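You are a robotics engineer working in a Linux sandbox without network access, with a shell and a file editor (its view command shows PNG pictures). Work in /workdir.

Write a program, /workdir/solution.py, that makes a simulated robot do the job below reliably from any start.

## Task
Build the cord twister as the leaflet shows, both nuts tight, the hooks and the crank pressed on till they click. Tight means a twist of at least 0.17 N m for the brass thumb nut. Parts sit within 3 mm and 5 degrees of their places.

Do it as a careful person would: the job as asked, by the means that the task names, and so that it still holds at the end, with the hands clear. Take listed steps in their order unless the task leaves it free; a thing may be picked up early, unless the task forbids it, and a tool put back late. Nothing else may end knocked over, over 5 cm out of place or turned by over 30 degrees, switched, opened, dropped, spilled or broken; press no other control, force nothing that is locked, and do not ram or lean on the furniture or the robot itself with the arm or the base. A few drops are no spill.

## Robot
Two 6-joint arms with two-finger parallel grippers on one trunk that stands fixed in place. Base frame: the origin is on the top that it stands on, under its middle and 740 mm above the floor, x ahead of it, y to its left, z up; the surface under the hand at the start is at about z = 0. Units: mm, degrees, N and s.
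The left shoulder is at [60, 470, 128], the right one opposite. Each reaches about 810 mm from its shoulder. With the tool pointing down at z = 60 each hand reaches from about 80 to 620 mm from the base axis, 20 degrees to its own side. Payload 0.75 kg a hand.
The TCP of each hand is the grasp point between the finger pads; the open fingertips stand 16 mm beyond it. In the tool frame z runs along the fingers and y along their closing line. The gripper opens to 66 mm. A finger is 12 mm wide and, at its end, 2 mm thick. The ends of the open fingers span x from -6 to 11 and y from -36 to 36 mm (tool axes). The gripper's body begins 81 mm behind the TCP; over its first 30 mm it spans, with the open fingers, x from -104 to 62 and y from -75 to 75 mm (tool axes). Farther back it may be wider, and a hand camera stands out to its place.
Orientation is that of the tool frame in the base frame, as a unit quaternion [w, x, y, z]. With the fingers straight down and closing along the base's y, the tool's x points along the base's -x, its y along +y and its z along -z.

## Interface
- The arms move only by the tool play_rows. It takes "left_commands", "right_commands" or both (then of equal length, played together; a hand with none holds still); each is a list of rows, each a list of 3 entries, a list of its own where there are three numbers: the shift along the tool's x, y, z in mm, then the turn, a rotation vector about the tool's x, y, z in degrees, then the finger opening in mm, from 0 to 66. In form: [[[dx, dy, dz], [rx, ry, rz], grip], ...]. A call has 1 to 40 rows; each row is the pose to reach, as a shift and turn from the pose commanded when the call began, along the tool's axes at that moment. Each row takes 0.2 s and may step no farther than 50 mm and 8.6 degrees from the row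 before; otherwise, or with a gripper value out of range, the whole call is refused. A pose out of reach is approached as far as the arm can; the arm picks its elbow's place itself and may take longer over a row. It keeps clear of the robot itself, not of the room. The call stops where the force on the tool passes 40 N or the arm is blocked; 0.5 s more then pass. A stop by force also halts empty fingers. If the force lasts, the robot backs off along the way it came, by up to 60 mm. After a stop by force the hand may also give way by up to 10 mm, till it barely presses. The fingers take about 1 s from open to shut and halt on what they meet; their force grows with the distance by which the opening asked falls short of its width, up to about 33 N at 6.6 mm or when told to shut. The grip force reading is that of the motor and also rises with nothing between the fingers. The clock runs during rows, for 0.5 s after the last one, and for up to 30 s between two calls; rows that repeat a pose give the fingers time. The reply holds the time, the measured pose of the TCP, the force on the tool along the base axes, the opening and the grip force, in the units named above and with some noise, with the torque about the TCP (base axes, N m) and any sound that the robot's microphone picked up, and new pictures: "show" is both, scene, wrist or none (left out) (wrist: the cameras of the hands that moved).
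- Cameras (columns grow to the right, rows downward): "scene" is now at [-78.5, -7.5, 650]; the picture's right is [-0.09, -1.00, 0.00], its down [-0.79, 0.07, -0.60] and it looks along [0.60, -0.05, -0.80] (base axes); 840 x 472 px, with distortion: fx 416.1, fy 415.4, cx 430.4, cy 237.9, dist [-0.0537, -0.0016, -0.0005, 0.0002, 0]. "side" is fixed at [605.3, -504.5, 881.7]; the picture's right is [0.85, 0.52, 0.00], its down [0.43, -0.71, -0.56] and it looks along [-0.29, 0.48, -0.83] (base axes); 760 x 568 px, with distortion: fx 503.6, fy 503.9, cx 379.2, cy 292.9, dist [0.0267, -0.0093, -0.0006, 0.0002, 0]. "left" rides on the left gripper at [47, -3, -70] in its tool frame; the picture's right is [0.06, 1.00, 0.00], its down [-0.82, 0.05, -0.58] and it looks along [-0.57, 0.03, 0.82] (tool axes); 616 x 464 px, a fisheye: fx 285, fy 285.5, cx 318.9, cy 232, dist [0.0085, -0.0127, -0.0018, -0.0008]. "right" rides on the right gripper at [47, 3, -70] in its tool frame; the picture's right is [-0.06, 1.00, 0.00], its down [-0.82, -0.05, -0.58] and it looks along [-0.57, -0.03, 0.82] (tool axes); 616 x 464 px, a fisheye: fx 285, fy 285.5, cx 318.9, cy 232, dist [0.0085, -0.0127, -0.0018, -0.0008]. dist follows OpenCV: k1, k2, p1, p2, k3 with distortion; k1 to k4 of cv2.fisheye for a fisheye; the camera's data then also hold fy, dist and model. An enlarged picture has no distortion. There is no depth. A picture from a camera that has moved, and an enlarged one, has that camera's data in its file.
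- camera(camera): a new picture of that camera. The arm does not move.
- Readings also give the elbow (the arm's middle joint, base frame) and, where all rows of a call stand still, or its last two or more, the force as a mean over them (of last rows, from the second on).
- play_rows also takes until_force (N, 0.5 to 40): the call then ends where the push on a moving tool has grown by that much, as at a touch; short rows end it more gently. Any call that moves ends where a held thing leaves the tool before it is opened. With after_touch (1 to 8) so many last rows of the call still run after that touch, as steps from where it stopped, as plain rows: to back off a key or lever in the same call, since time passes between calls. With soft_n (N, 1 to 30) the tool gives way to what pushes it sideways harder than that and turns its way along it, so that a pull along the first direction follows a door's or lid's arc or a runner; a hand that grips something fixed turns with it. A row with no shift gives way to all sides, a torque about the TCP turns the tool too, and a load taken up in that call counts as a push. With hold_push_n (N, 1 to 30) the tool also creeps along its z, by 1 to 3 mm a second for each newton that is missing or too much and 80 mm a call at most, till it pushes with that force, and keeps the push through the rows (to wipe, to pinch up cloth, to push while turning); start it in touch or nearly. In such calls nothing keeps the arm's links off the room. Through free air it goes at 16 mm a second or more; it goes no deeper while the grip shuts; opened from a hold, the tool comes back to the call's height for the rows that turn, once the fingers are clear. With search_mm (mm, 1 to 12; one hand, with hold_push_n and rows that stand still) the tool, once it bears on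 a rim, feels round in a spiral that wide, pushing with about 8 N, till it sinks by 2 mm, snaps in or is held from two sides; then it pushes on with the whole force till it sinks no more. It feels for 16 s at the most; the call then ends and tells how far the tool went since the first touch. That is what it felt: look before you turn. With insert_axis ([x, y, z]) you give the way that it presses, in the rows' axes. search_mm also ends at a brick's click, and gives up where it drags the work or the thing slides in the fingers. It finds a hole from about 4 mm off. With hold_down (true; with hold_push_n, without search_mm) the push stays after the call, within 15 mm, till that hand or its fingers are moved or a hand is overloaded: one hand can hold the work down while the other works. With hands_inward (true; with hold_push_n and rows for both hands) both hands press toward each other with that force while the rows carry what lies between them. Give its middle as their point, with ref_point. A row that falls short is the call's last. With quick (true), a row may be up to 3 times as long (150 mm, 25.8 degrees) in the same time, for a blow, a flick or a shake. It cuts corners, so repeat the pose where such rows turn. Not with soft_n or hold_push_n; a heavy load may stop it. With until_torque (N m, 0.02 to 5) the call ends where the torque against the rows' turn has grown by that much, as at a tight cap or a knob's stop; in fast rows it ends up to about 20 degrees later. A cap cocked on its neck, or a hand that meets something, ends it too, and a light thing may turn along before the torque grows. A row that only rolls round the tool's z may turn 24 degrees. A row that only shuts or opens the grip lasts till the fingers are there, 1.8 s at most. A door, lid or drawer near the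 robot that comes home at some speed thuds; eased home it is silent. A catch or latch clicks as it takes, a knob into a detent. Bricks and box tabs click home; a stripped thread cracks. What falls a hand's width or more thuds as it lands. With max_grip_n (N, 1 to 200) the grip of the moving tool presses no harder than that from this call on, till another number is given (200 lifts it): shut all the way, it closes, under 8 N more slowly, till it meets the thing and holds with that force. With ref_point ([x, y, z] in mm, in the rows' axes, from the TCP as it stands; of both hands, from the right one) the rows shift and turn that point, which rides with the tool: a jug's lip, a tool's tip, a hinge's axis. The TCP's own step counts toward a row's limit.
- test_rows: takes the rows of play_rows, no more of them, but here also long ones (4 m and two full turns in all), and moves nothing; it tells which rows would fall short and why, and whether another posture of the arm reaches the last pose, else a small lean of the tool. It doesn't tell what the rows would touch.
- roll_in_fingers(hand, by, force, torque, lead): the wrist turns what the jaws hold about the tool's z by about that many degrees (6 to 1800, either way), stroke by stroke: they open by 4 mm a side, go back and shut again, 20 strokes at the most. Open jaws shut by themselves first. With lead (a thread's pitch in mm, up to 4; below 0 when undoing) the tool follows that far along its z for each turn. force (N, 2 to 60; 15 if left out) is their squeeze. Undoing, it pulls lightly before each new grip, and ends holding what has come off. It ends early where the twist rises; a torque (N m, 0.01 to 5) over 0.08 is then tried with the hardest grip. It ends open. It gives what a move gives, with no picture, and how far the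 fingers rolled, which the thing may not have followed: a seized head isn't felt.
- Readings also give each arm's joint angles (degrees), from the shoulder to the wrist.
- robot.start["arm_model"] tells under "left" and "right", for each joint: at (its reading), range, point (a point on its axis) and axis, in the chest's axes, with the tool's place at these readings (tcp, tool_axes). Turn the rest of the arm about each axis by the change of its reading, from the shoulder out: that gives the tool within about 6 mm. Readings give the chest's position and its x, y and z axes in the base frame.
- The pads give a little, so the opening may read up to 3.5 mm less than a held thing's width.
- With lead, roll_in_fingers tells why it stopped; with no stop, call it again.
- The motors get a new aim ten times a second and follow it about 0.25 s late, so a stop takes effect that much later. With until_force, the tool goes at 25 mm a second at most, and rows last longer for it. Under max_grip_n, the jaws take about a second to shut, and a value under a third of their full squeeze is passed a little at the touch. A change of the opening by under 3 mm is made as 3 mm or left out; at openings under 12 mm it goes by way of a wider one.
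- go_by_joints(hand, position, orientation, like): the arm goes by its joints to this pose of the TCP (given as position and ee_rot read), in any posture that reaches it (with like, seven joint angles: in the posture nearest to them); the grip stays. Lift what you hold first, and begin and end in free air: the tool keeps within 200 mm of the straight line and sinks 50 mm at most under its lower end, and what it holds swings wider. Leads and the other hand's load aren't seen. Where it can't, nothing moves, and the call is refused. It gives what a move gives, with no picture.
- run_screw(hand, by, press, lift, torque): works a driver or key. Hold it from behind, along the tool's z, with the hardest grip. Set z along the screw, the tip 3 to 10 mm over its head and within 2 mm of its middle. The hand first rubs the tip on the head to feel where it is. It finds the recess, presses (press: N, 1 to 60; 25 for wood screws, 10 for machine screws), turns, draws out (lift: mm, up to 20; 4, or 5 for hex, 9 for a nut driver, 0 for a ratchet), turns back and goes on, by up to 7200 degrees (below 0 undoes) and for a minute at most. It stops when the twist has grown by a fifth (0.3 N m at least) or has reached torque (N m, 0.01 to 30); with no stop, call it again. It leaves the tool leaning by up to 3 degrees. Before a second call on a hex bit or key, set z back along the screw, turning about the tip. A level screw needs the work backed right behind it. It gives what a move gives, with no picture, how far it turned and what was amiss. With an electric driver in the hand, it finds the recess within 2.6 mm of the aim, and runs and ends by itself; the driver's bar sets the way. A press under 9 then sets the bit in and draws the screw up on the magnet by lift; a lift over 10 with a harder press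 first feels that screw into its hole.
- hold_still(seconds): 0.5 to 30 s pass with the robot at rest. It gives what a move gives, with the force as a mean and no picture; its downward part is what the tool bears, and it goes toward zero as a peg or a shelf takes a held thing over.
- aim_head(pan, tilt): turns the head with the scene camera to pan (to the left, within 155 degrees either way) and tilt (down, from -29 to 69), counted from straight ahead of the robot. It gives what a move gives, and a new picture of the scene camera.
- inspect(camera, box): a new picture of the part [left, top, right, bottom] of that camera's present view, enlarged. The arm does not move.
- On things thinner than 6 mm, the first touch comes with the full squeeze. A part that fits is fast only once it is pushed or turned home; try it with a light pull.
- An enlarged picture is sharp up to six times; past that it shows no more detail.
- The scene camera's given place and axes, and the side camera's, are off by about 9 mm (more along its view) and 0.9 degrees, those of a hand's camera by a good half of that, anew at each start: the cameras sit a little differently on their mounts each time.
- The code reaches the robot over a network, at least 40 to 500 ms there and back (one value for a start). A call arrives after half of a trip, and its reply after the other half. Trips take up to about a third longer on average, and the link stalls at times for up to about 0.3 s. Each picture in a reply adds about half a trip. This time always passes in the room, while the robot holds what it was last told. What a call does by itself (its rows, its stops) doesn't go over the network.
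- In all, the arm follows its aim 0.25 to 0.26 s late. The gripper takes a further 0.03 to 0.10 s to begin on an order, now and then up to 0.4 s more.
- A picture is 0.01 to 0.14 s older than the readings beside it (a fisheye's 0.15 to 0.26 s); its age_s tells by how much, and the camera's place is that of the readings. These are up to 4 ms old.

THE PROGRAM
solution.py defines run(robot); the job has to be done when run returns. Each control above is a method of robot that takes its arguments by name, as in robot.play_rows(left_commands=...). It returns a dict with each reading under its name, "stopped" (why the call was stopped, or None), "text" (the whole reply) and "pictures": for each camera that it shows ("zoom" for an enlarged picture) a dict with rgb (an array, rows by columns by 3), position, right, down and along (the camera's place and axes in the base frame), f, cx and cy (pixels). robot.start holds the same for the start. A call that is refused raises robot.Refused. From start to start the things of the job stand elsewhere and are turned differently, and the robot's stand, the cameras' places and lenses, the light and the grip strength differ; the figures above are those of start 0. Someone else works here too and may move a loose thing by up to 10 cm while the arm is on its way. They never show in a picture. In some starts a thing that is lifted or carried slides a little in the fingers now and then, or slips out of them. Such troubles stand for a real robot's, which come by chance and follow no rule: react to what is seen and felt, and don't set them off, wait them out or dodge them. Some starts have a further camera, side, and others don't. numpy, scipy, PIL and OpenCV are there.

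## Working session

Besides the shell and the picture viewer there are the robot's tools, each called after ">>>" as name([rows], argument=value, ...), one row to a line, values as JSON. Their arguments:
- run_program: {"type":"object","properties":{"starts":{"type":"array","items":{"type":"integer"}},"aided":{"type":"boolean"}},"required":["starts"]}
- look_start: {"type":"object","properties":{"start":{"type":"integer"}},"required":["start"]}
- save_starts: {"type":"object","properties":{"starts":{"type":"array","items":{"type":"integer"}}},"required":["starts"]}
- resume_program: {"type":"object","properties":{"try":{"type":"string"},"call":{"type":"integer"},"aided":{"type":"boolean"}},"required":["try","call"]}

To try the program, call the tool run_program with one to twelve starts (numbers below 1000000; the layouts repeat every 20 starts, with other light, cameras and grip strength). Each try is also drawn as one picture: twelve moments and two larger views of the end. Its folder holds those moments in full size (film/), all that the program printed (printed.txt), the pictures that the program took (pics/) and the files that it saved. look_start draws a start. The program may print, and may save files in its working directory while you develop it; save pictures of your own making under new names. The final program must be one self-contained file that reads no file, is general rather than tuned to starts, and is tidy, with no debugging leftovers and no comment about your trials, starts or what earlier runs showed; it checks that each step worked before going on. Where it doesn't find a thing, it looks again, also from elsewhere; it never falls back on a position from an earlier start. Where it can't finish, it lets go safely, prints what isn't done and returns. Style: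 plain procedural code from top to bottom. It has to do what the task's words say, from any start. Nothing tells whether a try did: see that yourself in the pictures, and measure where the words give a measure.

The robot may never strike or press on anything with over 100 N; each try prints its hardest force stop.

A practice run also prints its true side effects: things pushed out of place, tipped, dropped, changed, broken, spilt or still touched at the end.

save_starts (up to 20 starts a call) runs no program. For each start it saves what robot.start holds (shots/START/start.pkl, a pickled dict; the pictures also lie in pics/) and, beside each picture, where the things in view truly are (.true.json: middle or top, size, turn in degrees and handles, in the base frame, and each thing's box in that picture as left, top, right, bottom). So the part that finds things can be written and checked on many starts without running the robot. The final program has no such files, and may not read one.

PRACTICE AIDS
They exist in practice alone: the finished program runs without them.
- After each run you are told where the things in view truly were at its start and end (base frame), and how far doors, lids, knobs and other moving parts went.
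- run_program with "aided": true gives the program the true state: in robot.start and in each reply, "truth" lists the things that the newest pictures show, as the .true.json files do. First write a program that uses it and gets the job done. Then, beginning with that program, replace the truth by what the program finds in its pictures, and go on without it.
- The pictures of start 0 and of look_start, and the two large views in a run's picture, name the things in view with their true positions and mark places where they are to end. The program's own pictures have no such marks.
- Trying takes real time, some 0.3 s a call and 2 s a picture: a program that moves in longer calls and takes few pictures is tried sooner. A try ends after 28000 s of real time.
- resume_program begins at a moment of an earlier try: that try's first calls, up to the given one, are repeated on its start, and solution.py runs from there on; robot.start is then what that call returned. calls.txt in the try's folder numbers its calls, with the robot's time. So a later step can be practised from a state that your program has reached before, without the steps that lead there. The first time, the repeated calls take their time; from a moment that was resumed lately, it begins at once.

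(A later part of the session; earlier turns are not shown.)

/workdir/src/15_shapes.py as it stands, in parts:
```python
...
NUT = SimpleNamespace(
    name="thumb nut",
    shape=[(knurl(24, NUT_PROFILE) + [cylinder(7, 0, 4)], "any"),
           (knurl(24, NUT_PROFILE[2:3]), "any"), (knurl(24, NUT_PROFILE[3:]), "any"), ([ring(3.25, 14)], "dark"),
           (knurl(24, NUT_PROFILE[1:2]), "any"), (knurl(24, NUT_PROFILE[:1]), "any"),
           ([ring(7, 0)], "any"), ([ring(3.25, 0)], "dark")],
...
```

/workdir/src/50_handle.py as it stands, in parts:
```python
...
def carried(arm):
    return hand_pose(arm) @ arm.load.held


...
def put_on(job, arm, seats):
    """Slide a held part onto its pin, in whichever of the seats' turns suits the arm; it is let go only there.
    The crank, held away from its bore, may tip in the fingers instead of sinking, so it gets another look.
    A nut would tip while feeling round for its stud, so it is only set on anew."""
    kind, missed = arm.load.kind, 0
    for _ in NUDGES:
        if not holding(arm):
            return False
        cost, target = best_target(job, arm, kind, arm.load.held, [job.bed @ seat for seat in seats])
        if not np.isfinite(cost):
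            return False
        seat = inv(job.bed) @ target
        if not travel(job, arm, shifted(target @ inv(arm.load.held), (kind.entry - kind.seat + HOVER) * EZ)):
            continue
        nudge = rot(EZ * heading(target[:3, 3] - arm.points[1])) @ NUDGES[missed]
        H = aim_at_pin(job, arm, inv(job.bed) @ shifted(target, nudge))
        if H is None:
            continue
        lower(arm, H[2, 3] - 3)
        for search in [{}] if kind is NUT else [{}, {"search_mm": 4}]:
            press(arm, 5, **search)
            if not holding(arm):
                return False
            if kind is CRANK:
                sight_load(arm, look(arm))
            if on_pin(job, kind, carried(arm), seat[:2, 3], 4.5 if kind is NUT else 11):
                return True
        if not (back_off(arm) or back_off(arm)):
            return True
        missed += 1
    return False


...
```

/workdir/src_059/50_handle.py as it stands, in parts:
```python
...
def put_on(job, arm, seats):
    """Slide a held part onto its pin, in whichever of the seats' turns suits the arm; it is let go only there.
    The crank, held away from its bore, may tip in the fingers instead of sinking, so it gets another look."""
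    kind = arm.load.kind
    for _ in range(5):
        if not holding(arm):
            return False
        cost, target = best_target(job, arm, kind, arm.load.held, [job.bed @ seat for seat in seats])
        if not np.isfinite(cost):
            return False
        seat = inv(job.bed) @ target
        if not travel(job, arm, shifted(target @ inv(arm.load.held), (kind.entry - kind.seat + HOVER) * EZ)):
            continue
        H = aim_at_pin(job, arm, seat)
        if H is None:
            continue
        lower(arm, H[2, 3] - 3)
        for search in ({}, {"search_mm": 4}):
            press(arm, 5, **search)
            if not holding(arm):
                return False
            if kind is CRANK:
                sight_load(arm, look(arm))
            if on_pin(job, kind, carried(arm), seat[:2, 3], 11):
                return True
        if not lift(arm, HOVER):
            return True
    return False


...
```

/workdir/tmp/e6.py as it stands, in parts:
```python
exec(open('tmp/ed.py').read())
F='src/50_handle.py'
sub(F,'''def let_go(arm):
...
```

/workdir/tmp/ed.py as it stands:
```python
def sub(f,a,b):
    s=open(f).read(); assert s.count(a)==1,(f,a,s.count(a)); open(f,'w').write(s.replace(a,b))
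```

```bash
cd /workdir && grep -h "find thumb nut" runs/0[3-5]*/trace.txt | python3 -c "
import sys,re
n=0
for l in sys.stdin:
    m=re.search(r'nut \[(.*?)\]',l)
    if m:
        n+=1
        if float(m.group(1).split()[2])>34: print(l.strip())
print(n)"
python3 - <<'E'
exec(open('tmp/ed.py').read())
sub('src/50_handle.py','''        for search in [{}] if kind is NUT else [{}, {"search_mm": 4}]:''','''        for search in ({}, {"search_mm": 4}):''')
sub('src/50_handle.py','''4.5 if kind is NUT else 11):
                return True
''','''4.5 if kind is NUT else 11):
                return True
            if kind is NUT and carried(arm)[2, 3] > kind.entry - 1.5:
                break
''')
sub('src/50_handle.py','''    A nut would tip while feeling round for its stud, so it is only set on anew."""''','''    A nut would tip while feeling round on top of its stud, so from there it is set on anew."""''')
E
grep -n "^NUT\|NUT =" -A3 src/15_shapes.py; sed -n '/^def put_on/,/^def lay_down/p' src/50_handle.py; cat src/90_main.py
```

```text
[646 2853]  find thumb nut [451.8  99.3  38.2] t0 h25
[756 3996]  find thumb nut [374.3 -19.6  44. ] t0 h28
[568 965]  find thumb nut [234.6  11.8  37.7] t0 h26
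[586 956]  find thumb nut [287.3 -10.6  41.9] t40 h5
[763 1443]  find thumb nut [320.6 -45.5  37.7] t0 h46
[609 1140]  find thumb nut [371.5 -14.1  49.4] t90 h66
265
58:NUT_PROFILE = [(11.2, 4), (12.1, 5), (12.1, 13), (11.2, 14)]
59-WIRE_PATH = np.array([(0, 0, 20.9), (0, 0, 25), (0, 3.7, 28.7), (0, 4.9, 31.5), (0, 4.7, 34.3), (0, 2.9, 36.7),
60-                      (0, 0, 37.6), (0, -2.9, 36.7), (0, -4.7, 34.3), (0, -5, 32)])
61-BEAD = 0.95 * unit(box(*[(-1, 0, 1)] * 3))
--
104:NUT = SimpleNamespace(
105-    name="thumb nut",
106-    shape=[(knurl(24, NUT_PROFILE) + [cylinder(7, 0, 4)], "any"),
107-           (knurl(24, NUT_PROFILE[2:3]), "any"), (knurl(24, NUT_PROFILE[3:]), "any"), ([ring(3.25, 14)], "dark"),
def put_on(job, arm, seats):
    """Slide a held part onto its pin, in whichever of the seats' turns suits the arm; it is let go only there.
    The crank, held away from its bore, may tip in the fingers instead of sinking, so it gets another look.
    A nut would tip while feeling round on top of its stud, so from there it is set on anew."""
    kind, missed = arm.load.kind, 0
    for _ in NUDGES:
        if not holding(arm):
            return False
        cost, target = best_target(job, arm, kind, arm.load.held, [job.bed @ seat for seat in seats])
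        if not np.isfinite(cost):
            return False
        seat = inv(job.bed) @ target
        if not travel(job, arm, shifted(target @ inv(arm.load.held), (kind.entry - kind.seat + HOVER) * EZ)):
            continue
        nudge = rot(EZ * heading(target[:3, 3] - arm.points[1])) @ NUDGES[missed]
        H = aim_at_pin(job, arm, inv(job.bed) @ shifted(target, nudge))
        if H is None:
            continue
        lower(arm, H[2, 3] - 3)
        for search in ({}, {"search_mm": 4}):
            press(arm, 5, **search)
            if not holding(arm):
                return False
            if kind is CRANK:
                sight_load(arm, look(arm))
            if on_pin(job, kind, carried(arm), seat[:2, 3], 4.5 if kind is NUT else 11):
                return True
            if kind is NUT and carried(arm)[2, 3] > kind.entry - 1.5:
                break
        if not (back_off(arm) or back_off(arm)):
            return True
        missed += 1
    return False


def lay_down(job, arm, rests=()):


def withdraw(job):
    """Put down whatever is still held and draw both hands back from the work."""
    for arm in job.arms:
        if holding(arm):
            lay_down(job, arm)
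        if arm.opening < 10:
            let_go(arm)
    for arm in job.arms:
        park(job, arm)


def run(robot):
    job = SimpleNamespace(arms=[make_arm(robot, side) for side in ("left", "right")], sightings=[], beds=[], bed=None,
                          built=[], top=STUD_TOP, depth=470.0, litter=np.zeros((0, 3)), taken=np.zeros((0, 3)))
    try:
        if calibrate(job):
            for kind, pin in LEAFLET:
                if not install(job, kind, pin):
                    break
        else:
            print("The cord twister's bed was not found.")
    except robot.Refused as refusal:
        print("The robot refused a call:", refusal)
    withdraw(job)
    undone = [kind.name for kind, _ in LEAFLET[len(job.built):]]
    print("Not done: " + ", ".join(undone) if undone else "The cord twister is built.")
```

```bash
cd /workdir && ./build.sh src/90_main.py && cp solution.py final_064.py && rm -rf src_064 && cp -r src src_064 && python3 -c "import solution" && awk 'length>120' solution.py | wc -l; grep -nE "open\(|pickle|truth|say\(|TODO" solution.py; wc -l solution.py; python3 -m pyflakes solution.py 2>&1 | head; ps aux --sort=-%cpu | head -5 | cut -c1-150; nproc
```

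```text
0
1736 solution.py
python3.13: No module named pyflakes
USER       PID %CPU %MEM    VSZ   RSS TTY      STAT START   TIME COMMAND
root         1  0.6  0.3  65524 13740 ?        S<Ll Jan03   5:33 /process_api --firecracker-init --addr 0.0.0.0:2024 --max-ws-buffer-size 32768 --bloc
root       406  0.5  0.0      0     0 ?        I    Jan03   4:58 [kdamond.0]
root      9999  0.0  0.0      0     0 ?        I    08:58   0:01 [kworker/1:2-mm_percpu_wq]
2
```

>>> run_program(starts=[6001,6023,6045,6067,6089,6111,6133,6155,6177,6199])

```text
start 6001: the program ran to its end; ended at 2810 s after 1335 calls; force stops 0; side effects: none; picture: runs/064_start6001/film.png
truly, at the start (base frame, mm): cord twister bed middle [376.0, 97.0, 26.0], turned -90.0 degrees; plain white gear middle [338.0, 393.0, 12.0], turned -58.0 degrees; plain white gear middle [413.0, 354.0, 12.0], turned -169.0 degrees; orange hook gear middle [476.0, 486.0, 23.0], turned 94.0 degrees; orange hook gear middle [412.0, 473.0, 23.0], turned 140.0 degrees; orange hook gear middle [345.0, 474.0, 23.0], turned 41.0 degrees; large black gear middle [303.0, 313.0, 23.0], turned 165.0 degrees; cover plate middle [365.0, -285.0, 17.0], turned 0.0 degrees; brass thumb nut middle [377.0, -207.0, 13.0], turned -23.0 degrees; brass thumb nut middle [331.0, -128.0, 13.0], turned -99.0 degrees; red hook middle [432.0, -89.0, 8.0], turned -51.0 degrees; red hook middle [371.0, -141.0, 14.0], turned 88.0 degrees; red hook middle [366.0, -83.0, 8.0], turned 92.0 degrees; black crank middle [287.0, -85.0, 11.0], turned -29.0 degrees; parts board middle [365.0, 375.0, 7.0], turned -90.0 degrees; parts board middle [365.0, -215.0, 10.0], turned -90.0 degrees
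truly, at the end (base frame, mm): cord twister bed middle [371.0, 95.0, 26.0], turned -90.0 degrees; plain white gear middle [371.0, 140.0, 24.0], turned -136.0 degrees; plain white gear middle [371.0, 80.0, 24.0], turned -160.0 degrees; orange hook gear middle [345.0, 155.0, 35.0], turned 60.0 degrees; orange hook gear middle [370.0, 110.0, 35.0], turned 60.0 degrees; orange hook gear middle [397.0, 155.0, 35.0], turned 61.0 degrees; large black gear middle [370.0, 41.0, 35.0], turned 144.0 degrees; cover plate middle [370.0, 90.0, 34.0], turned -90.0 degrees; brass thumb nut middle [370.0, -19.0, 44.0], turned -137.0 degrees; brass thumb nut middle [371.0, 201.0, 44.0], turned -38.0 degrees; red hook middle [345.0, 156.0, 60.0], turned 118.0 degrees; red hook middle [397.0, 155.0, 60.0], turned 167.0 degrees; red hook middle [370.0, 110.0, 60.0], turned 90.0 degrees; black crank middle [378.0, 30.0, 60.0], turned -56.0 degrees; parts board middle [365.0, 375.0, 7.0], turned -90.0 degrees; yellow t-shirt middle [362.0, 691.0, 32.0], its own corners (two of the hem, then the upper outer ends) [[441.0, 695.0, 1.0], [369.0, 687.0, 1.0], [313.0, 789.0, 1.0], [417.0, 614.0, 1.0]], the middle of its top edge [278.0, 714.0, 5.0], 20% lying open
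The cord twister is built.

start 6023: the program ran to its end; ended at 2143 s after 980 calls; force stops 0; side effects: none; picture: runs/064_start6023/film.png
truly, at the start (base frame, mm): cord twister bed middle [280.0, 11.0, 26.0], turned -30.0 degrees; plain white gear middle [470.0, 403.0, 6.0], turned -123.0 degrees; plain white gear middle [427.0, 244.0, 12.0], turned -164.0 degrees; orange hook gear middle [347.0, 274.0, 23.0], turned 45.0 degrees; orange hook gear middle [378.0, 178.0, 23.0], turned -148.0 degrees; orange hook gear middle [256.0, 212.0, 23.0], turned -139.0 degrees; large black gear middle [371.0, 367.0, 23.0], turned 70.0 degrees; cover plate middle [315.0, -385.0, 17.0], turned 0.0 degrees; brass thumb nut middle [369.0, -187.0, 10.0], turned -7.0 degrees; brass thumb nut middle [303.0, -284.0, 13.0], turned 130.0 degrees; red hook middle [413.0, -294.0, 14.0], turned -26.0 degrees; red hook middle [271.0, -206.0, 14.0], turned -157.0 degrees; red hook middle [432.0, -203.0, 14.0], turned 105.0 degrees; black crank middle [107.0, -190.0, 8.0], turned -90.0 degrees; parts board middle [316.0, 267.0, 7.0], turned -90.0 degrees; parts board middle [315.0, -315.0, 10.0], turned -90.0 degrees
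truly, at the end (base frame, mm): cord twister bed middle [278.0, 12.0, 26.0], turned -34.0 degrees; plain white gear middle [292.0, 3.0, 24.0], turned 161.0 degrees; plain white gear middle [241.0, 37.0, 24.0], turned -18.0 degrees; orange hook gear middle [213.0, 23.0, 35.0], turned -61.0 degrees; orange hook gear middle [242.0, 67.0, 35.0], turned 178.0 degrees; orange hook gear middle [266.0, 20.0, 35.0], turned -156.0 degrees; large black gear middle [323.0, -18.0, 35.0], turned 25.0 degrees; cover plate middle [280.0, 9.0, 34.0], turned -34.0 degrees; brass thumb nut middle [373.0, -52.0, 44.0], turned -61.0 degrees; brass thumb nut middle [190.0, 70.0, 44.0], turned 104.0 degrees; red hook middle [266.0, 20.0, 60.0], turned -164.0 degrees; red hook middle [213.0, 23.0, 60.0], turned -88.0 degrees; red hook middle [242.0, 67.0, 60.0], turned -125.0 degrees; black crank middle [315.0, -30.0, 60.0], turned -125.0 degrees; yellow t-shirt middle [312.0, 591.0, 32.0], its own corners (two of the hem, then the upper outer ends) [[391.0, 595.0, 1.0], [319.0, 587.0, 1.0], [263.0, 689.0, 1.0], [367.0, 514.0, 1.0]], the middle of its top edge [228.0, 614.0, 5.0], 20% lying open; parts board middle [315.0, -315.0, 10.0], turned -90.0 degrees
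The cord twister is built.

start 6045: the program ran to its end; ended at 2320 s after 1082 calls; force stops 0; side effects: none; picture: runs/064_start6045/film.png
truly, at the start (base frame, mm): cord twister bed middle [328.0, -32.0, 26.0], turned 42.0 degrees; plain white gear middle [428.0, 287.0, 12.0], turned -32.0 degrees; plain white gear middle [354.0, 148.0, 10.0], turned -59.0 degrees; orange hook gear middle [467.0, 405.0, 21.0], turned -124.0 degrees; orange hook gear middle [420.0, 192.0, 23.0], turned 116.0 degrees; orange hook gear middle [311.0, 272.0, 23.0], turned -89.0 degrees; large black gear middle [380.0, 387.0, 23.0], turned -75.0 degrees; cover plate middle [344.0, -399.0, 17.0], turned -5.0 degrees; brass thumb nut middle [519.0, -311.0, 7.0], turned -156.0 degrees; brass thumb nut middle [342.0, -291.0, 13.0], turned 170.0 degrees; red hook middle [386.0, -301.0, 14.0], turned 114.0 degrees; red hook middle [310.0, -218.0, 14.0], turned 6.0 degrees; red hook middle [435.0, -317.0, 14.0], turned 101.0 degrees; black crank middle [242.0, -305.0, 14.0], turned -3.0 degrees; parts board middle [365.0, 275.0, 7.0], turned -90.0 degrees; parts board middle [351.0, -330.0, 10.0], turned -95.0 degrees
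truly, at the end (base frame, mm): cord twister bed middle [327.0, -32.0, 26.0], turned 45.0 degrees; plain white gear middle [294.0, -64.0, 24.0], turned 60.0 degrees; plain white gear middle [338.0, -21.0, 24.0], turned -60.0 degrees; orange hook gear middle [302.0, -93.0, 35.0], turned 74.0 degrees; orange hook gear middle [265.0, -55.0, 35.0], turned 133.0 degrees; orange hook gear middle [316.0, -42.0, 35.0], turned -166.0 degrees; large black gear middle [365.0, 6.0, 35.0], turned -116.0 degrees; cover plate middle [330.0, -28.0, 34.0], turned 45.0 degrees; brass thumb nut middle [408.0, 48.0, 44.0], turned -119.0 degrees; brass thumb nut middle [251.0, -106.0, 44.0], turned 140.0 degrees; red hook middle [302.0, -93.0, 60.0], turned -118.0 degrees; red hook middle [316.0, -42.0, 60.0], turned -6.0 degrees; red hook middle [266.0, -55.0, 60.0], turned -5.0 degrees; black crank middle [354.0, -3.0, 60.0], turned -140.0 degrees; yellow t-shirt middle [362.0, 591.0, 32.0], its own corners (two of the hem, then the upper outer ends) [[441.0, 596.0, 1.0], [369.0, 587.0, 1.0], [312.0, 689.0, 1.0], [417.0, 514.0, 1.0]], the middle of its top edge [278.0, 614.0, 5.0], 20% lying open; parts board middle [353.0, -330.0, 10.0], turned -95.0 degrees
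The cord twister is built.

start 6067: the program ran to its end; ended at 2081 s after 1008 calls; force stops 0; side effects: none; picture: runs/064_start6067/film.png
truly, at the start (base frame, mm): cord twister bed middle [290.0, -37.0, 26.0], turned -18.0 degrees; plain white gear middle [400.0, 275.0, 12.0], turned -90.0 degrees; plain white gear middle [265.0, 149.0, 10.0], turned -110.0 degrees; orange hook gear middle [250.0, 386.0, 23.0], turned 153.0 degrees; orange hook gear middle [438.0, 412.0, 20.0], turned 22.0 degrees; orange hook gear middle [257.0, 255.0, 23.0], turned 55.0 degrees; large black gear middle [365.0, 151.0, 22.0], turned -21.0 degrees; cover plate middle [315.0, -385.0, 17.0], turned 0.0 degrees; brass thumb nut middle [410.0, -213.0, 13.0], turned 114.0 degrees; brass thumb nut middle [273.0, -200.0, 13.0], turned -45.0 degrees; red hook middle [339.0, -298.0, 14.0], turned 143.0 degrees; red hook middle [251.0, -248.0, 14.0], turned -172.0 degrees; red hook middle [353.0, -220.0, 14.0], turned 134.0 degrees; black crank middle [214.0, -309.0, 14.0], turned -112.0 degrees; parts board middle [315.0, 275.0, 7.0], turned -90.0 degrees; parts board middle [315.0, -315.0, 10.0], turned -90.0 degrees
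truly, at the end (base frame, mm): cord twister bed middle [287.0, -43.0, 26.0], turned -18.0 degrees; plain white gear middle [245.0, -29.0, 24.0], turned -64.0 degrees; plain white gear middle [302.0, -48.0, 24.0], turned -97.0 degrees; orange hook gear middle [239.0, 1.0, 35.0], turned 102.0 degrees; orange hook gear middle [222.0, -49.0, 35.0], turned -46.0 degrees; orange hook gear middle [274.0, -38.0, 35.0], turned 71.0 degrees; large black gear middle [339.0, -60.0, 35.0], turned 7.0 degrees; cover plate middle [293.0, -44.0, 34.0], turned -18.0 degrees; brass thumb nut middle [187.0, -10.0, 44.0], turned 75.0 degrees; brass thumb nut middle [396.0, -79.0, 44.0], turned -57.0 degrees; red hook middle [239.0, 1.0, 60.0], turned -3.0 degrees; red hook middle [274.0, -38.0, 60.0], turned -145.0 degrees; red hook middle [222.0, -49.0, 60.0], turned -141.0 degrees; black crank middle [331.0, -71.0, 60.0], turned -124.0 degrees; yellow t-shirt middle [312.0, 591.0, 32.0], its own corners (two of the hem, then the upper outer ends) [[391.0, 595.0, 1.0], [319.0, 587.0, 1.0], [262.0, 689.0, 1.0], [367.0, 514.0, 1.0]], the middle of its top edge [228.0, 614.0, 5.0], 20% lying open; parts board middle [315.0, -315.0, 10.0], turned -90.0 degrees
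The cord twister is built.

start 6089: the program ran to its end; ended at 2273 s after 1077 calls; force stops 0; side effects: none; picture: runs/064_start6089/film.png
truly, at the start (base frame, mm): cord twister bed middle [258.0, -31.0, 26.0], turned 30.0 degrees; plain white gear middle [252.0, 286.0, 12.0], turned 5.0 degrees; plain white gear middle [332.0, 189.0, 12.0], turned 39.0 degrees; orange hook gear middle [258.0, 218.0, 23.0], turned 86.0 degrees; orange hook gear middle [346.0, 273.0, 23.0], turned -164.0 degrees; orange hook gear middle [421.0, 252.0, 23.0], turned 98.0 degrees; large black gear middle [278.0, 355.0, 23.0], turned 23.0 degrees; cover plate middle [315.0, -385.0, 17.0], turned 0.0 degrees; brass thumb nut middle [436.0, -295.0, 13.0], turned -63.0 degrees; brass thumb nut middle [391.0, -277.0, 13.0], turned 29.0 degrees; red hook middle [276.0, -226.0, 14.0], turned -19.0 degrees; red hook middle [268.0, -450.0, 8.0], turned -87.0 degrees; red hook middle [365.0, -181.0, 8.0], turned 171.0 degrees; black crank middle [40.0, -223.0, 8.0], turned -100.0 degrees; parts board middle [307.0, 271.0, 7.0], turned -95.0 degrees; parts board middle [315.0, -315.0, 10.0], turned -90.0 degrees
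truly, at the end (base frame, mm): cord twister bed middle [256.0, -28.0, 26.0], turned 31.0 degrees; plain white gear middle [218.0, -51.0, 24.0], turned -41.0 degrees; plain white gear middle [270.0, -19.0, 24.0], turned 16.0 degrees; orange hook gear middle [244.0, -35.0, 35.0], turned 2.0 degrees; orange hook gear middle [219.0, -81.0, 35.0], turned 149.0 degrees; orange hook gear middle [191.0, -36.0, 35.0], turned 121.0 degrees; large black gear middle [302.0, 1.0, 35.0], turned -9.0 degrees; cover plate middle [260.0, -24.0, 34.0], turned 31.0 degrees; brass thumb nut middle [166.0, -83.0, 44.0], turned -126.0 degrees; brass thumb nut middle [353.0, 32.0, 44.0], turned -12.0 degrees; red hook middle [219.0, -81.0, 60.0], turned 17.0 degrees; red hook middle [244.0, -35.0, 60.0], turned -104.0 degrees; red hook middle [191.0, -36.0, 60.0], turned -111.0 degrees; black crank middle [298.0, -13.0, 60.0], turned -106.0 degrees; yellow t-shirt middle [312.0, 591.0, 32.0], its own corners (two of the hem, then the upper outer ends) [[391.0, 595.0, 1.0], [319.0, 587.0, 1.0], [263.0, 689.0, 1.0], [367.0, 514.0, 1.0]], the middle of its top edge [228.0, 614.0, 5.0], 20% lying open; parts board middle [315.0, -315.0, 10.0], turned -90.0 degrees
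The cord twister is built.

start 6111: the program ran to its end; ended at 2363 s after 1123 calls; force stops 0; side effects: none; picture: runs/064_start6111/film.png
truly, at the start (base frame, mm): cord twister bed middle [319.0, 57.0, 26.0], turned 174.0 degrees; plain white gear middle [387.0, 244.0, 10.0], turned 52.0 degrees; plain white gear middle [325.0, 243.0, 10.0], turned -3.0 degrees; orange hook gear middle [342.0, 431.0, 23.0], turned -138.0 degrees; orange hook gear middle [305.0, 339.0, 23.0], turned -36.0 degrees; orange hook gear middle [444.0, 332.0, 23.0], turned 91.0 degrees; large black gear middle [480.0, 511.0, 21.0], turned 178.0 degrees; cover plate middle [365.0, -285.0, 17.0], turned 0.0 degrees; brass thumb nut middle [393.0, -98.0, 13.0], turned 14.0 degrees; brass thumb nut middle [356.0, -207.0, 13.0], turned 59.0 degrees; red hook middle [354.0, -166.0, 14.0], turned -125.0 degrees; red hook middle [344.0, -85.0, 8.0], turned -28.0 degrees; red hook middle [339.0, -133.0, 14.0], turned -56.0 degrees; black crank middle [199.0, -139.0, 8.0], turned 10.0 degrees; parts board middle [365.0, -215.0, 10.0], turned -90.0 degrees; parts board middle [365.0, 375.0, 7.0], turned -90.0 degrees
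truly, at the end (base frame, mm): cord twister bed middle [316.0, 63.0, 26.0], turned 175.0 degrees; plain white gear middle [300.0, 64.0, 24.0], turned 100.0 degrees; plain white gear middle [361.0, 59.0, 24.0], turned -52.0 degrees; orange hook gear middle [379.0, 84.0, 35.0], turned 115.0 degrees; orange hook gear middle [331.0, 61.0, 35.0], turned -35.0 degrees; orange hook gear middle [374.0, 31.0, 35.0], turned -3.0 degrees; large black gear middle [263.0, 68.0, 35.0], turned 34.0 degrees; cover plate middle [311.0, 63.0, 34.0], turned 175.0 degrees; brass thumb nut middle [203.0, 73.0, 44.0], turned 48.0 degrees; brass thumb nut middle [422.0, 53.0, 44.0], turned 13.0 degrees; red hook middle [331.0, 61.0, 60.0], turned 91.0 degrees; red hook middle [379.0, 83.0, 60.0], turned -6.0 degrees; red hook middle [374.0, 31.0, 60.0], turned 172.0 degrees; black crank middle [254.0, 56.0, 60.0], turned -128.0 degrees; parts board middle [365.0, 375.0, 7.0], turned -90.0 degrees; yellow t-shirt middle [362.0, 691.0, 32.0], its own corners (two of the hem, then the upper outer ends) [[441.0, 695.0, 1.0], [369.0, 687.0, 1.0], [313.0, 789.0, 1.0], [417.0, 614.0, 1.0]], the middle of its top edge [278.0, 714.0, 5.0], 20% lying open
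The cord twister is built.

start 6133: the program ran to its end; ended at 2089 s after 991 calls; force stops 0; side effects: none; picture: runs/064_start6133/film.png
truly, at the start (base frame, mm): cord twister bed middle [319.0, 39.0, 26.0], turned 76.0 degrees; plain white gear middle [438.0, 268.0, 12.0], turned -19.0 degrees; plain white gear middle [304.0, 230.0, 12.0], turned -66.0 degrees; orange hook gear middle [389.0, 362.0, 23.0], turned -13.0 degrees; orange hook gear middle [436.0, 433.0, 23.0], turned -134.0 degrees; orange hook gear middle [371.0, 458.0, 20.0], turned 170.0 degrees; large black gear middle [330.0, 391.0, 23.0], turned -94.0 degrees; cover plate middle [346.0, -348.0, 17.0], turned -3.0 degrees; brass thumb nut middle [478.0, -235.0, 13.0], turned 179.0 degrees; brass thumb nut middle [359.0, -235.0, 13.0], turned 99.0 degrees; red hook middle [403.0, -255.0, 14.0], turned 52.0 degrees; red hook middle [367.0, -190.0, 14.0], turned -131.0 degrees; red hook middle [453.0, -295.0, 14.0], turned -90.0 degrees; black crank middle [215.0, -242.0, 16.0], turned 30.0 degrees; parts board middle [365.0, 325.0, 7.0], turned -90.0 degrees; leaflet middle [627.0, 60.0, 133.0], turned -92.0 degrees
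truly, at the end (base frame, mm): cord twister bed middle [316.0, 40.0, 26.0], turned 76.0 degrees; plain white gear middle [320.0, 55.0, 24.0], turned 119.0 degrees; plain white gear middle [305.0, -4.0, 24.0], turned -28.0 degrees; orange hook gear middle [328.0, -25.0, 35.0], turned -40.0 degrees; orange hook gear middle [313.0, 26.0, 35.0], turned 138.0 degrees; orange hook gear middle [276.0, -13.0, 35.0], turned 75.0 degrees; large black gear middle [329.0, 92.0, 35.0], turned -120.0 degrees; cover plate middle [318.0, 44.0, 34.0], turned 77.0 degrees; brass thumb nut middle [343.0, 151.0, 44.0], turned 138.0 degrees; brass thumb nut middle [291.0, -63.0, 44.0], turned 34.0 degrees; red hook middle [277.0, -13.0, 60.0], turned -75.0 degrees; red hook middle [313.0, 26.0, 60.0], turned 47.0 degrees; red hook middle [327.0, -25.0, 60.0], turned -129.0 degrees; black crank middle [325.0, 106.0, 60.0], turned 105.0 degrees; parts board middle [365.0, 325.0, 7.0], turned -90.0 degrees; parts board middle [350.0, -278.0, 10.0], turned -93.0 degrees
The cord twister is built.

start 6155: the program ran to its end; ended at 2012 s after 999 calls; force stops 0; side effects: none; picture: runs/064_start6155/film.png
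truly, at the start (base frame, mm): cord twister bed middle [348.0, 8.0, 26.0], turned 154.0 degrees; plain white gear middle [454.0, 266.0, 12.0], turned -107.0 degrees; plain white gear middle [343.0, 198.0, 12.0], turned 95.0 degrees; orange hook gear middle [456.0, 449.0, 21.0], turned 171.0 degrees; orange hook gear middle [426.0, 185.0, 21.0], turned 84.0 degrees; orange hook gear middle [428.0, 364.0, 23.0], turned -70.0 degrees; large black gear middle [332.0, 411.0, 23.0], turned 67.0 degrees; cover plate middle [322.0, -341.0, 17.0], turned -13.0 degrees; brass thumb nut middle [518.0, -286.0, 7.0], turned -140.0 degrees; brass thumb nut middle [318.0, -217.0, 13.0], turned -93.0 degrees; red hook middle [323.0, -260.0, 14.0], turned 82.0 degrees; red hook middle [318.0, -144.0, 8.0], turned -21.0 degrees; red hook middle [395.0, -174.0, 14.0], turned 44.0 degrees; black crank middle [262.0, -219.0, 14.0], turned 110.0 degrees; parts board middle [355.0, 313.0, 7.0], turned -88.0 degrees; leaflet middle [620.0, 29.0, 133.0], turned -91.0 degrees
truly, at the end (base frame, mm): cord twister bed middle [346.0, 6.0, 26.0], turned 151.0 degrees; plain white gear middle [385.0, -15.0, 24.0], turned -165.0 degrees; plain white gear middle [332.0, 14.0, 24.0], turned 77.0 degrees; orange hook gear middle [359.0, -1.0, 35.0], turned 31.0 degrees; orange hook gear middle [412.0, 0.0, 35.0], turned -178.0 degrees; orange hook gear middle [386.0, -46.0, 35.0], turned -119.0 degrees; large black gear middle [299.0, 32.0, 35.0], turned 8.0 degrees; cover plate middle [343.0, 9.0, 34.0], turned 151.0 degrees; brass thumb nut middle [439.0, -45.0, 44.0], turned -21.0 degrees; brass thumb nut middle [246.0, 61.0, 44.0], turned -129.0 degrees; red hook middle [386.0, -46.0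, 60.0], turned -156.0 degrees; red hook middle [359.0, -1.0, 60.0], turned 83.0 degrees; red hook middle [412.0, 0.0, 60.0], turned -177.0 degrees; black crank middle [289.0, 43.0, 60.0], turned 135.0 degrees; parts board middle [355.0, 313.0, 7.0], turned -88.0 degrees; parts board middle [337.0, -281.0, 10.0], turned -101.0 degrees
The cord twister is built.

start 6177: the program ran to its end; ended at 2353 s after 1147 calls; force stops 0; side effects: none; picture: runs/064_start6177/film.png
truly, at the start (base frame, mm): cord twister bed middle [278.0, -39.0, 26.0], turned 17.0 degrees; plain white gear middle [414.0, 146.0, 10.0], turned -156.0 degrees; plain white gear middle [310.0, 147.0, 10.0], turned 5.0 degrees; orange hook gear middle [349.0, 330.0, 23.0], turned 132.0 degrees; orange hook gear middle [400.0, 200.0, 23.0], turned -90.0 degrees; orange hook gear middle [267.0, 297.0, 23.0], turned 11.0 degrees; large black gear middle [277.0, 389.0, 23.0], turned 52.0 degrees; cover plate middle [312.0, -422.0, 17.0], turned -2.0 degrees; brass thumb nut middle [299.0, -310.0, 13.0], turned -83.0 degrees; brass thumb nut middle [378.0, -316.0, 13.0], turned -91.0 degrees; red hook middle [461.0, -276.0, 11.0], turned -125.0 degrees; red hook middle [261.0, -342.0, 14.0], turned -9.0 degrees; red hook middle [299.0, -353.0, 14.0], turned -114.0 degrees; black crank middle [159.0, -289.0, 13.0], turned 43.0 degrees; parts board middle [315.0, 275.0, 7.0], turned -90.0 degrees; leaflet middle [570.0, -20.0, 133.0], turned -90.0 degrees
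truly, at the end (base frame, mm): cord twister bed middle [277.0, -46.0, 26.0], turned 14.0 degrees; plain white gear middle [292.0, -42.0, 24.0], turned -125.0 degrees; plain white gear middle [234.0, -57.0, 24.0], turned -31.0 degrees; orange hook gear middle [226.0, -86.0, 35.0], turned 76.0 degrees; orange hook gear middle [212.0, -35.0, 35.0], turned -106.0 degrees; orange hook gear middle [263.0, -49.0, 35.0], turned 48.0 degrees; large black gear middle [329.0, -32.0, 35.0], turned 15.0 degrees; cover plate middle [280.0, -44.0, 34.0], turned 14.0 degrees; brass thumb nut middle [388.0, -18.0, 44.0], turned -128.0 degrees; brass thumb nut middle [175.0, -72.0, 44.0], turned -115.0 degrees; red hook middle [263.0, -49.0, 60.0], turned -91.0 degrees; red hook middle [225.0, -86.0, 60.0], turned -108.0 degrees; red hook middle [212.0, -35.0, 60.0], turned 73.0 degrees; black crank middle [330.0, -46.0, 60.0], turned -87.0 degrees; yellow t-shirt middle [312.0, 591.0, 32.0], its own corners (two of the hem, then the upper outer ends) [[391.0, 595.0, 1.0], [319.0, 587.0, 1.0], [262.0, 689.0, 1.0], [367.0, 514.0, 1.0]], the middle of its top edge [228.0, 614.0, 5.0], 20% lying open; parts board middle [313.0, -352.0, 10.0], turned -92.0 degrees
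The cord twister is built.

start 6199: the program ran to its end; ended at 2511 s after 1085 calls; force stops 0; side effects: none; picture: runs/064_start6199/film.png
truly, at the start (base frame, mm): cord twister bed middle [317.0, 0.0, 26.0], turned 165.0 degrees; plain white gear middle [300.0, 405.0, 12.0], turned -58.0 degrees; plain white gear middle [317.0, 296.0, 12.0], turned 130.0 degrees; orange hook gear middle [467.0, 458.0, 23.0], turned -143.0 degrees; orange hook gear middle [471.0, 331.0, 23.0], turned -141.0 degrees; orange hook gear middle [381.0, 210.0, 20.0], turned -67.0 degrees; large black gear middle [377.0, 459.0, 23.0], turned 170.0 degrees; cover plate middle [367.0, -341.0, 17.0], turned 1.0 degrees; brass thumb nut middle [429.0, -133.0, 7.0], turned -36.0 degrees; brass thumb nut middle [515.0, -247.0, 9.0], turned 77.0 degrees; red hook middle [355.0, -262.0, 14.0], turned -62.0 degrees; red hook middle [476.0, -96.0, 8.0], turned 85.0 degrees; red hook middle [365.0, -139.0, 10.0], turned 177.0 degrees; black crank middle [260.0, -216.0, 14.0], turned 29.0 degrees; parts board middle [360.0, 346.0, 7.0], turned -93.0 degrees; parts board middle [366.0, -271.0, 10.0], turned -89.0 degrees
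truly, at the end (base frame, mm): cord twister bed middle [315.0, -2.0, 26.0], turned 161.0 degrees; plain white gear middle [300.0, 3.0, 24.0], turned -93.0 degrees; plain white gear middle [358.0, -16.0, 24.0], turned 86.0 degrees; orange hook gear middle [329.0, -6.0, 35.0], turned -168.0 degrees; orange hook gear middle [364.0, -46.0, 35.0], turned 161.0 degrees; orange hook gear middle [381.0, 4.0, 35.0], turned 41.0 degrees; large black gear middle [264.0, 16.0, 35.0], turned 100.0 degrees; cover plate middle [313.0, 0.0, 34.0], turned 161.0 degrees; brass thumb nut middle [207.0, 35.0, 44.0], turned -73.0 degrees; brass thumb nut middle [416.0, -36.0, 44.0], turned 31.0 degrees; red hook middle [381.0, 4.0, 60.0], turned -155.0 degrees; red hook middle [329.0, -6.0, 60.0], turned 81.0 degrees; red hook middle [364.0, -46.0, 60.0], turned -74.0 degrees; black crank middle [275.0, 6.0, 60.0], turned -42.0 degrees; parts board middle [360.0, 346.0, 7.0], turned -93.0 degrees; yellow t-shirt middle [362.0, 641.0, 32.0], its own corners (two of the hem, then the upper outer ends) [[441.0, 645.0, 1.0], [369.0, 637.0, 1.0], [313.0, 739.0, 1.0], [417.0, 564.0, 1.0]], the middle of its top edge [278.0, 664.0, 5.0], 20% lying open
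The cord twister is built.
```

```bash
cd /workdir; cmp solution.py final_064.py && echo same; ls runs/064_start6001 | head; grep -il "thud\|crack\|left the tool" runs/064_*/calls.txt | head; head -5 runs/064_start6001/calls.txt
```

```text
same
calls.txt
film
film.png
pics
printed.txt
solution.py
1 2.4 s play_rows
2 4.4 s play_rows
3 6.9 s play_rows
4 8.0 s hold_still
5 8.1 s camera
```

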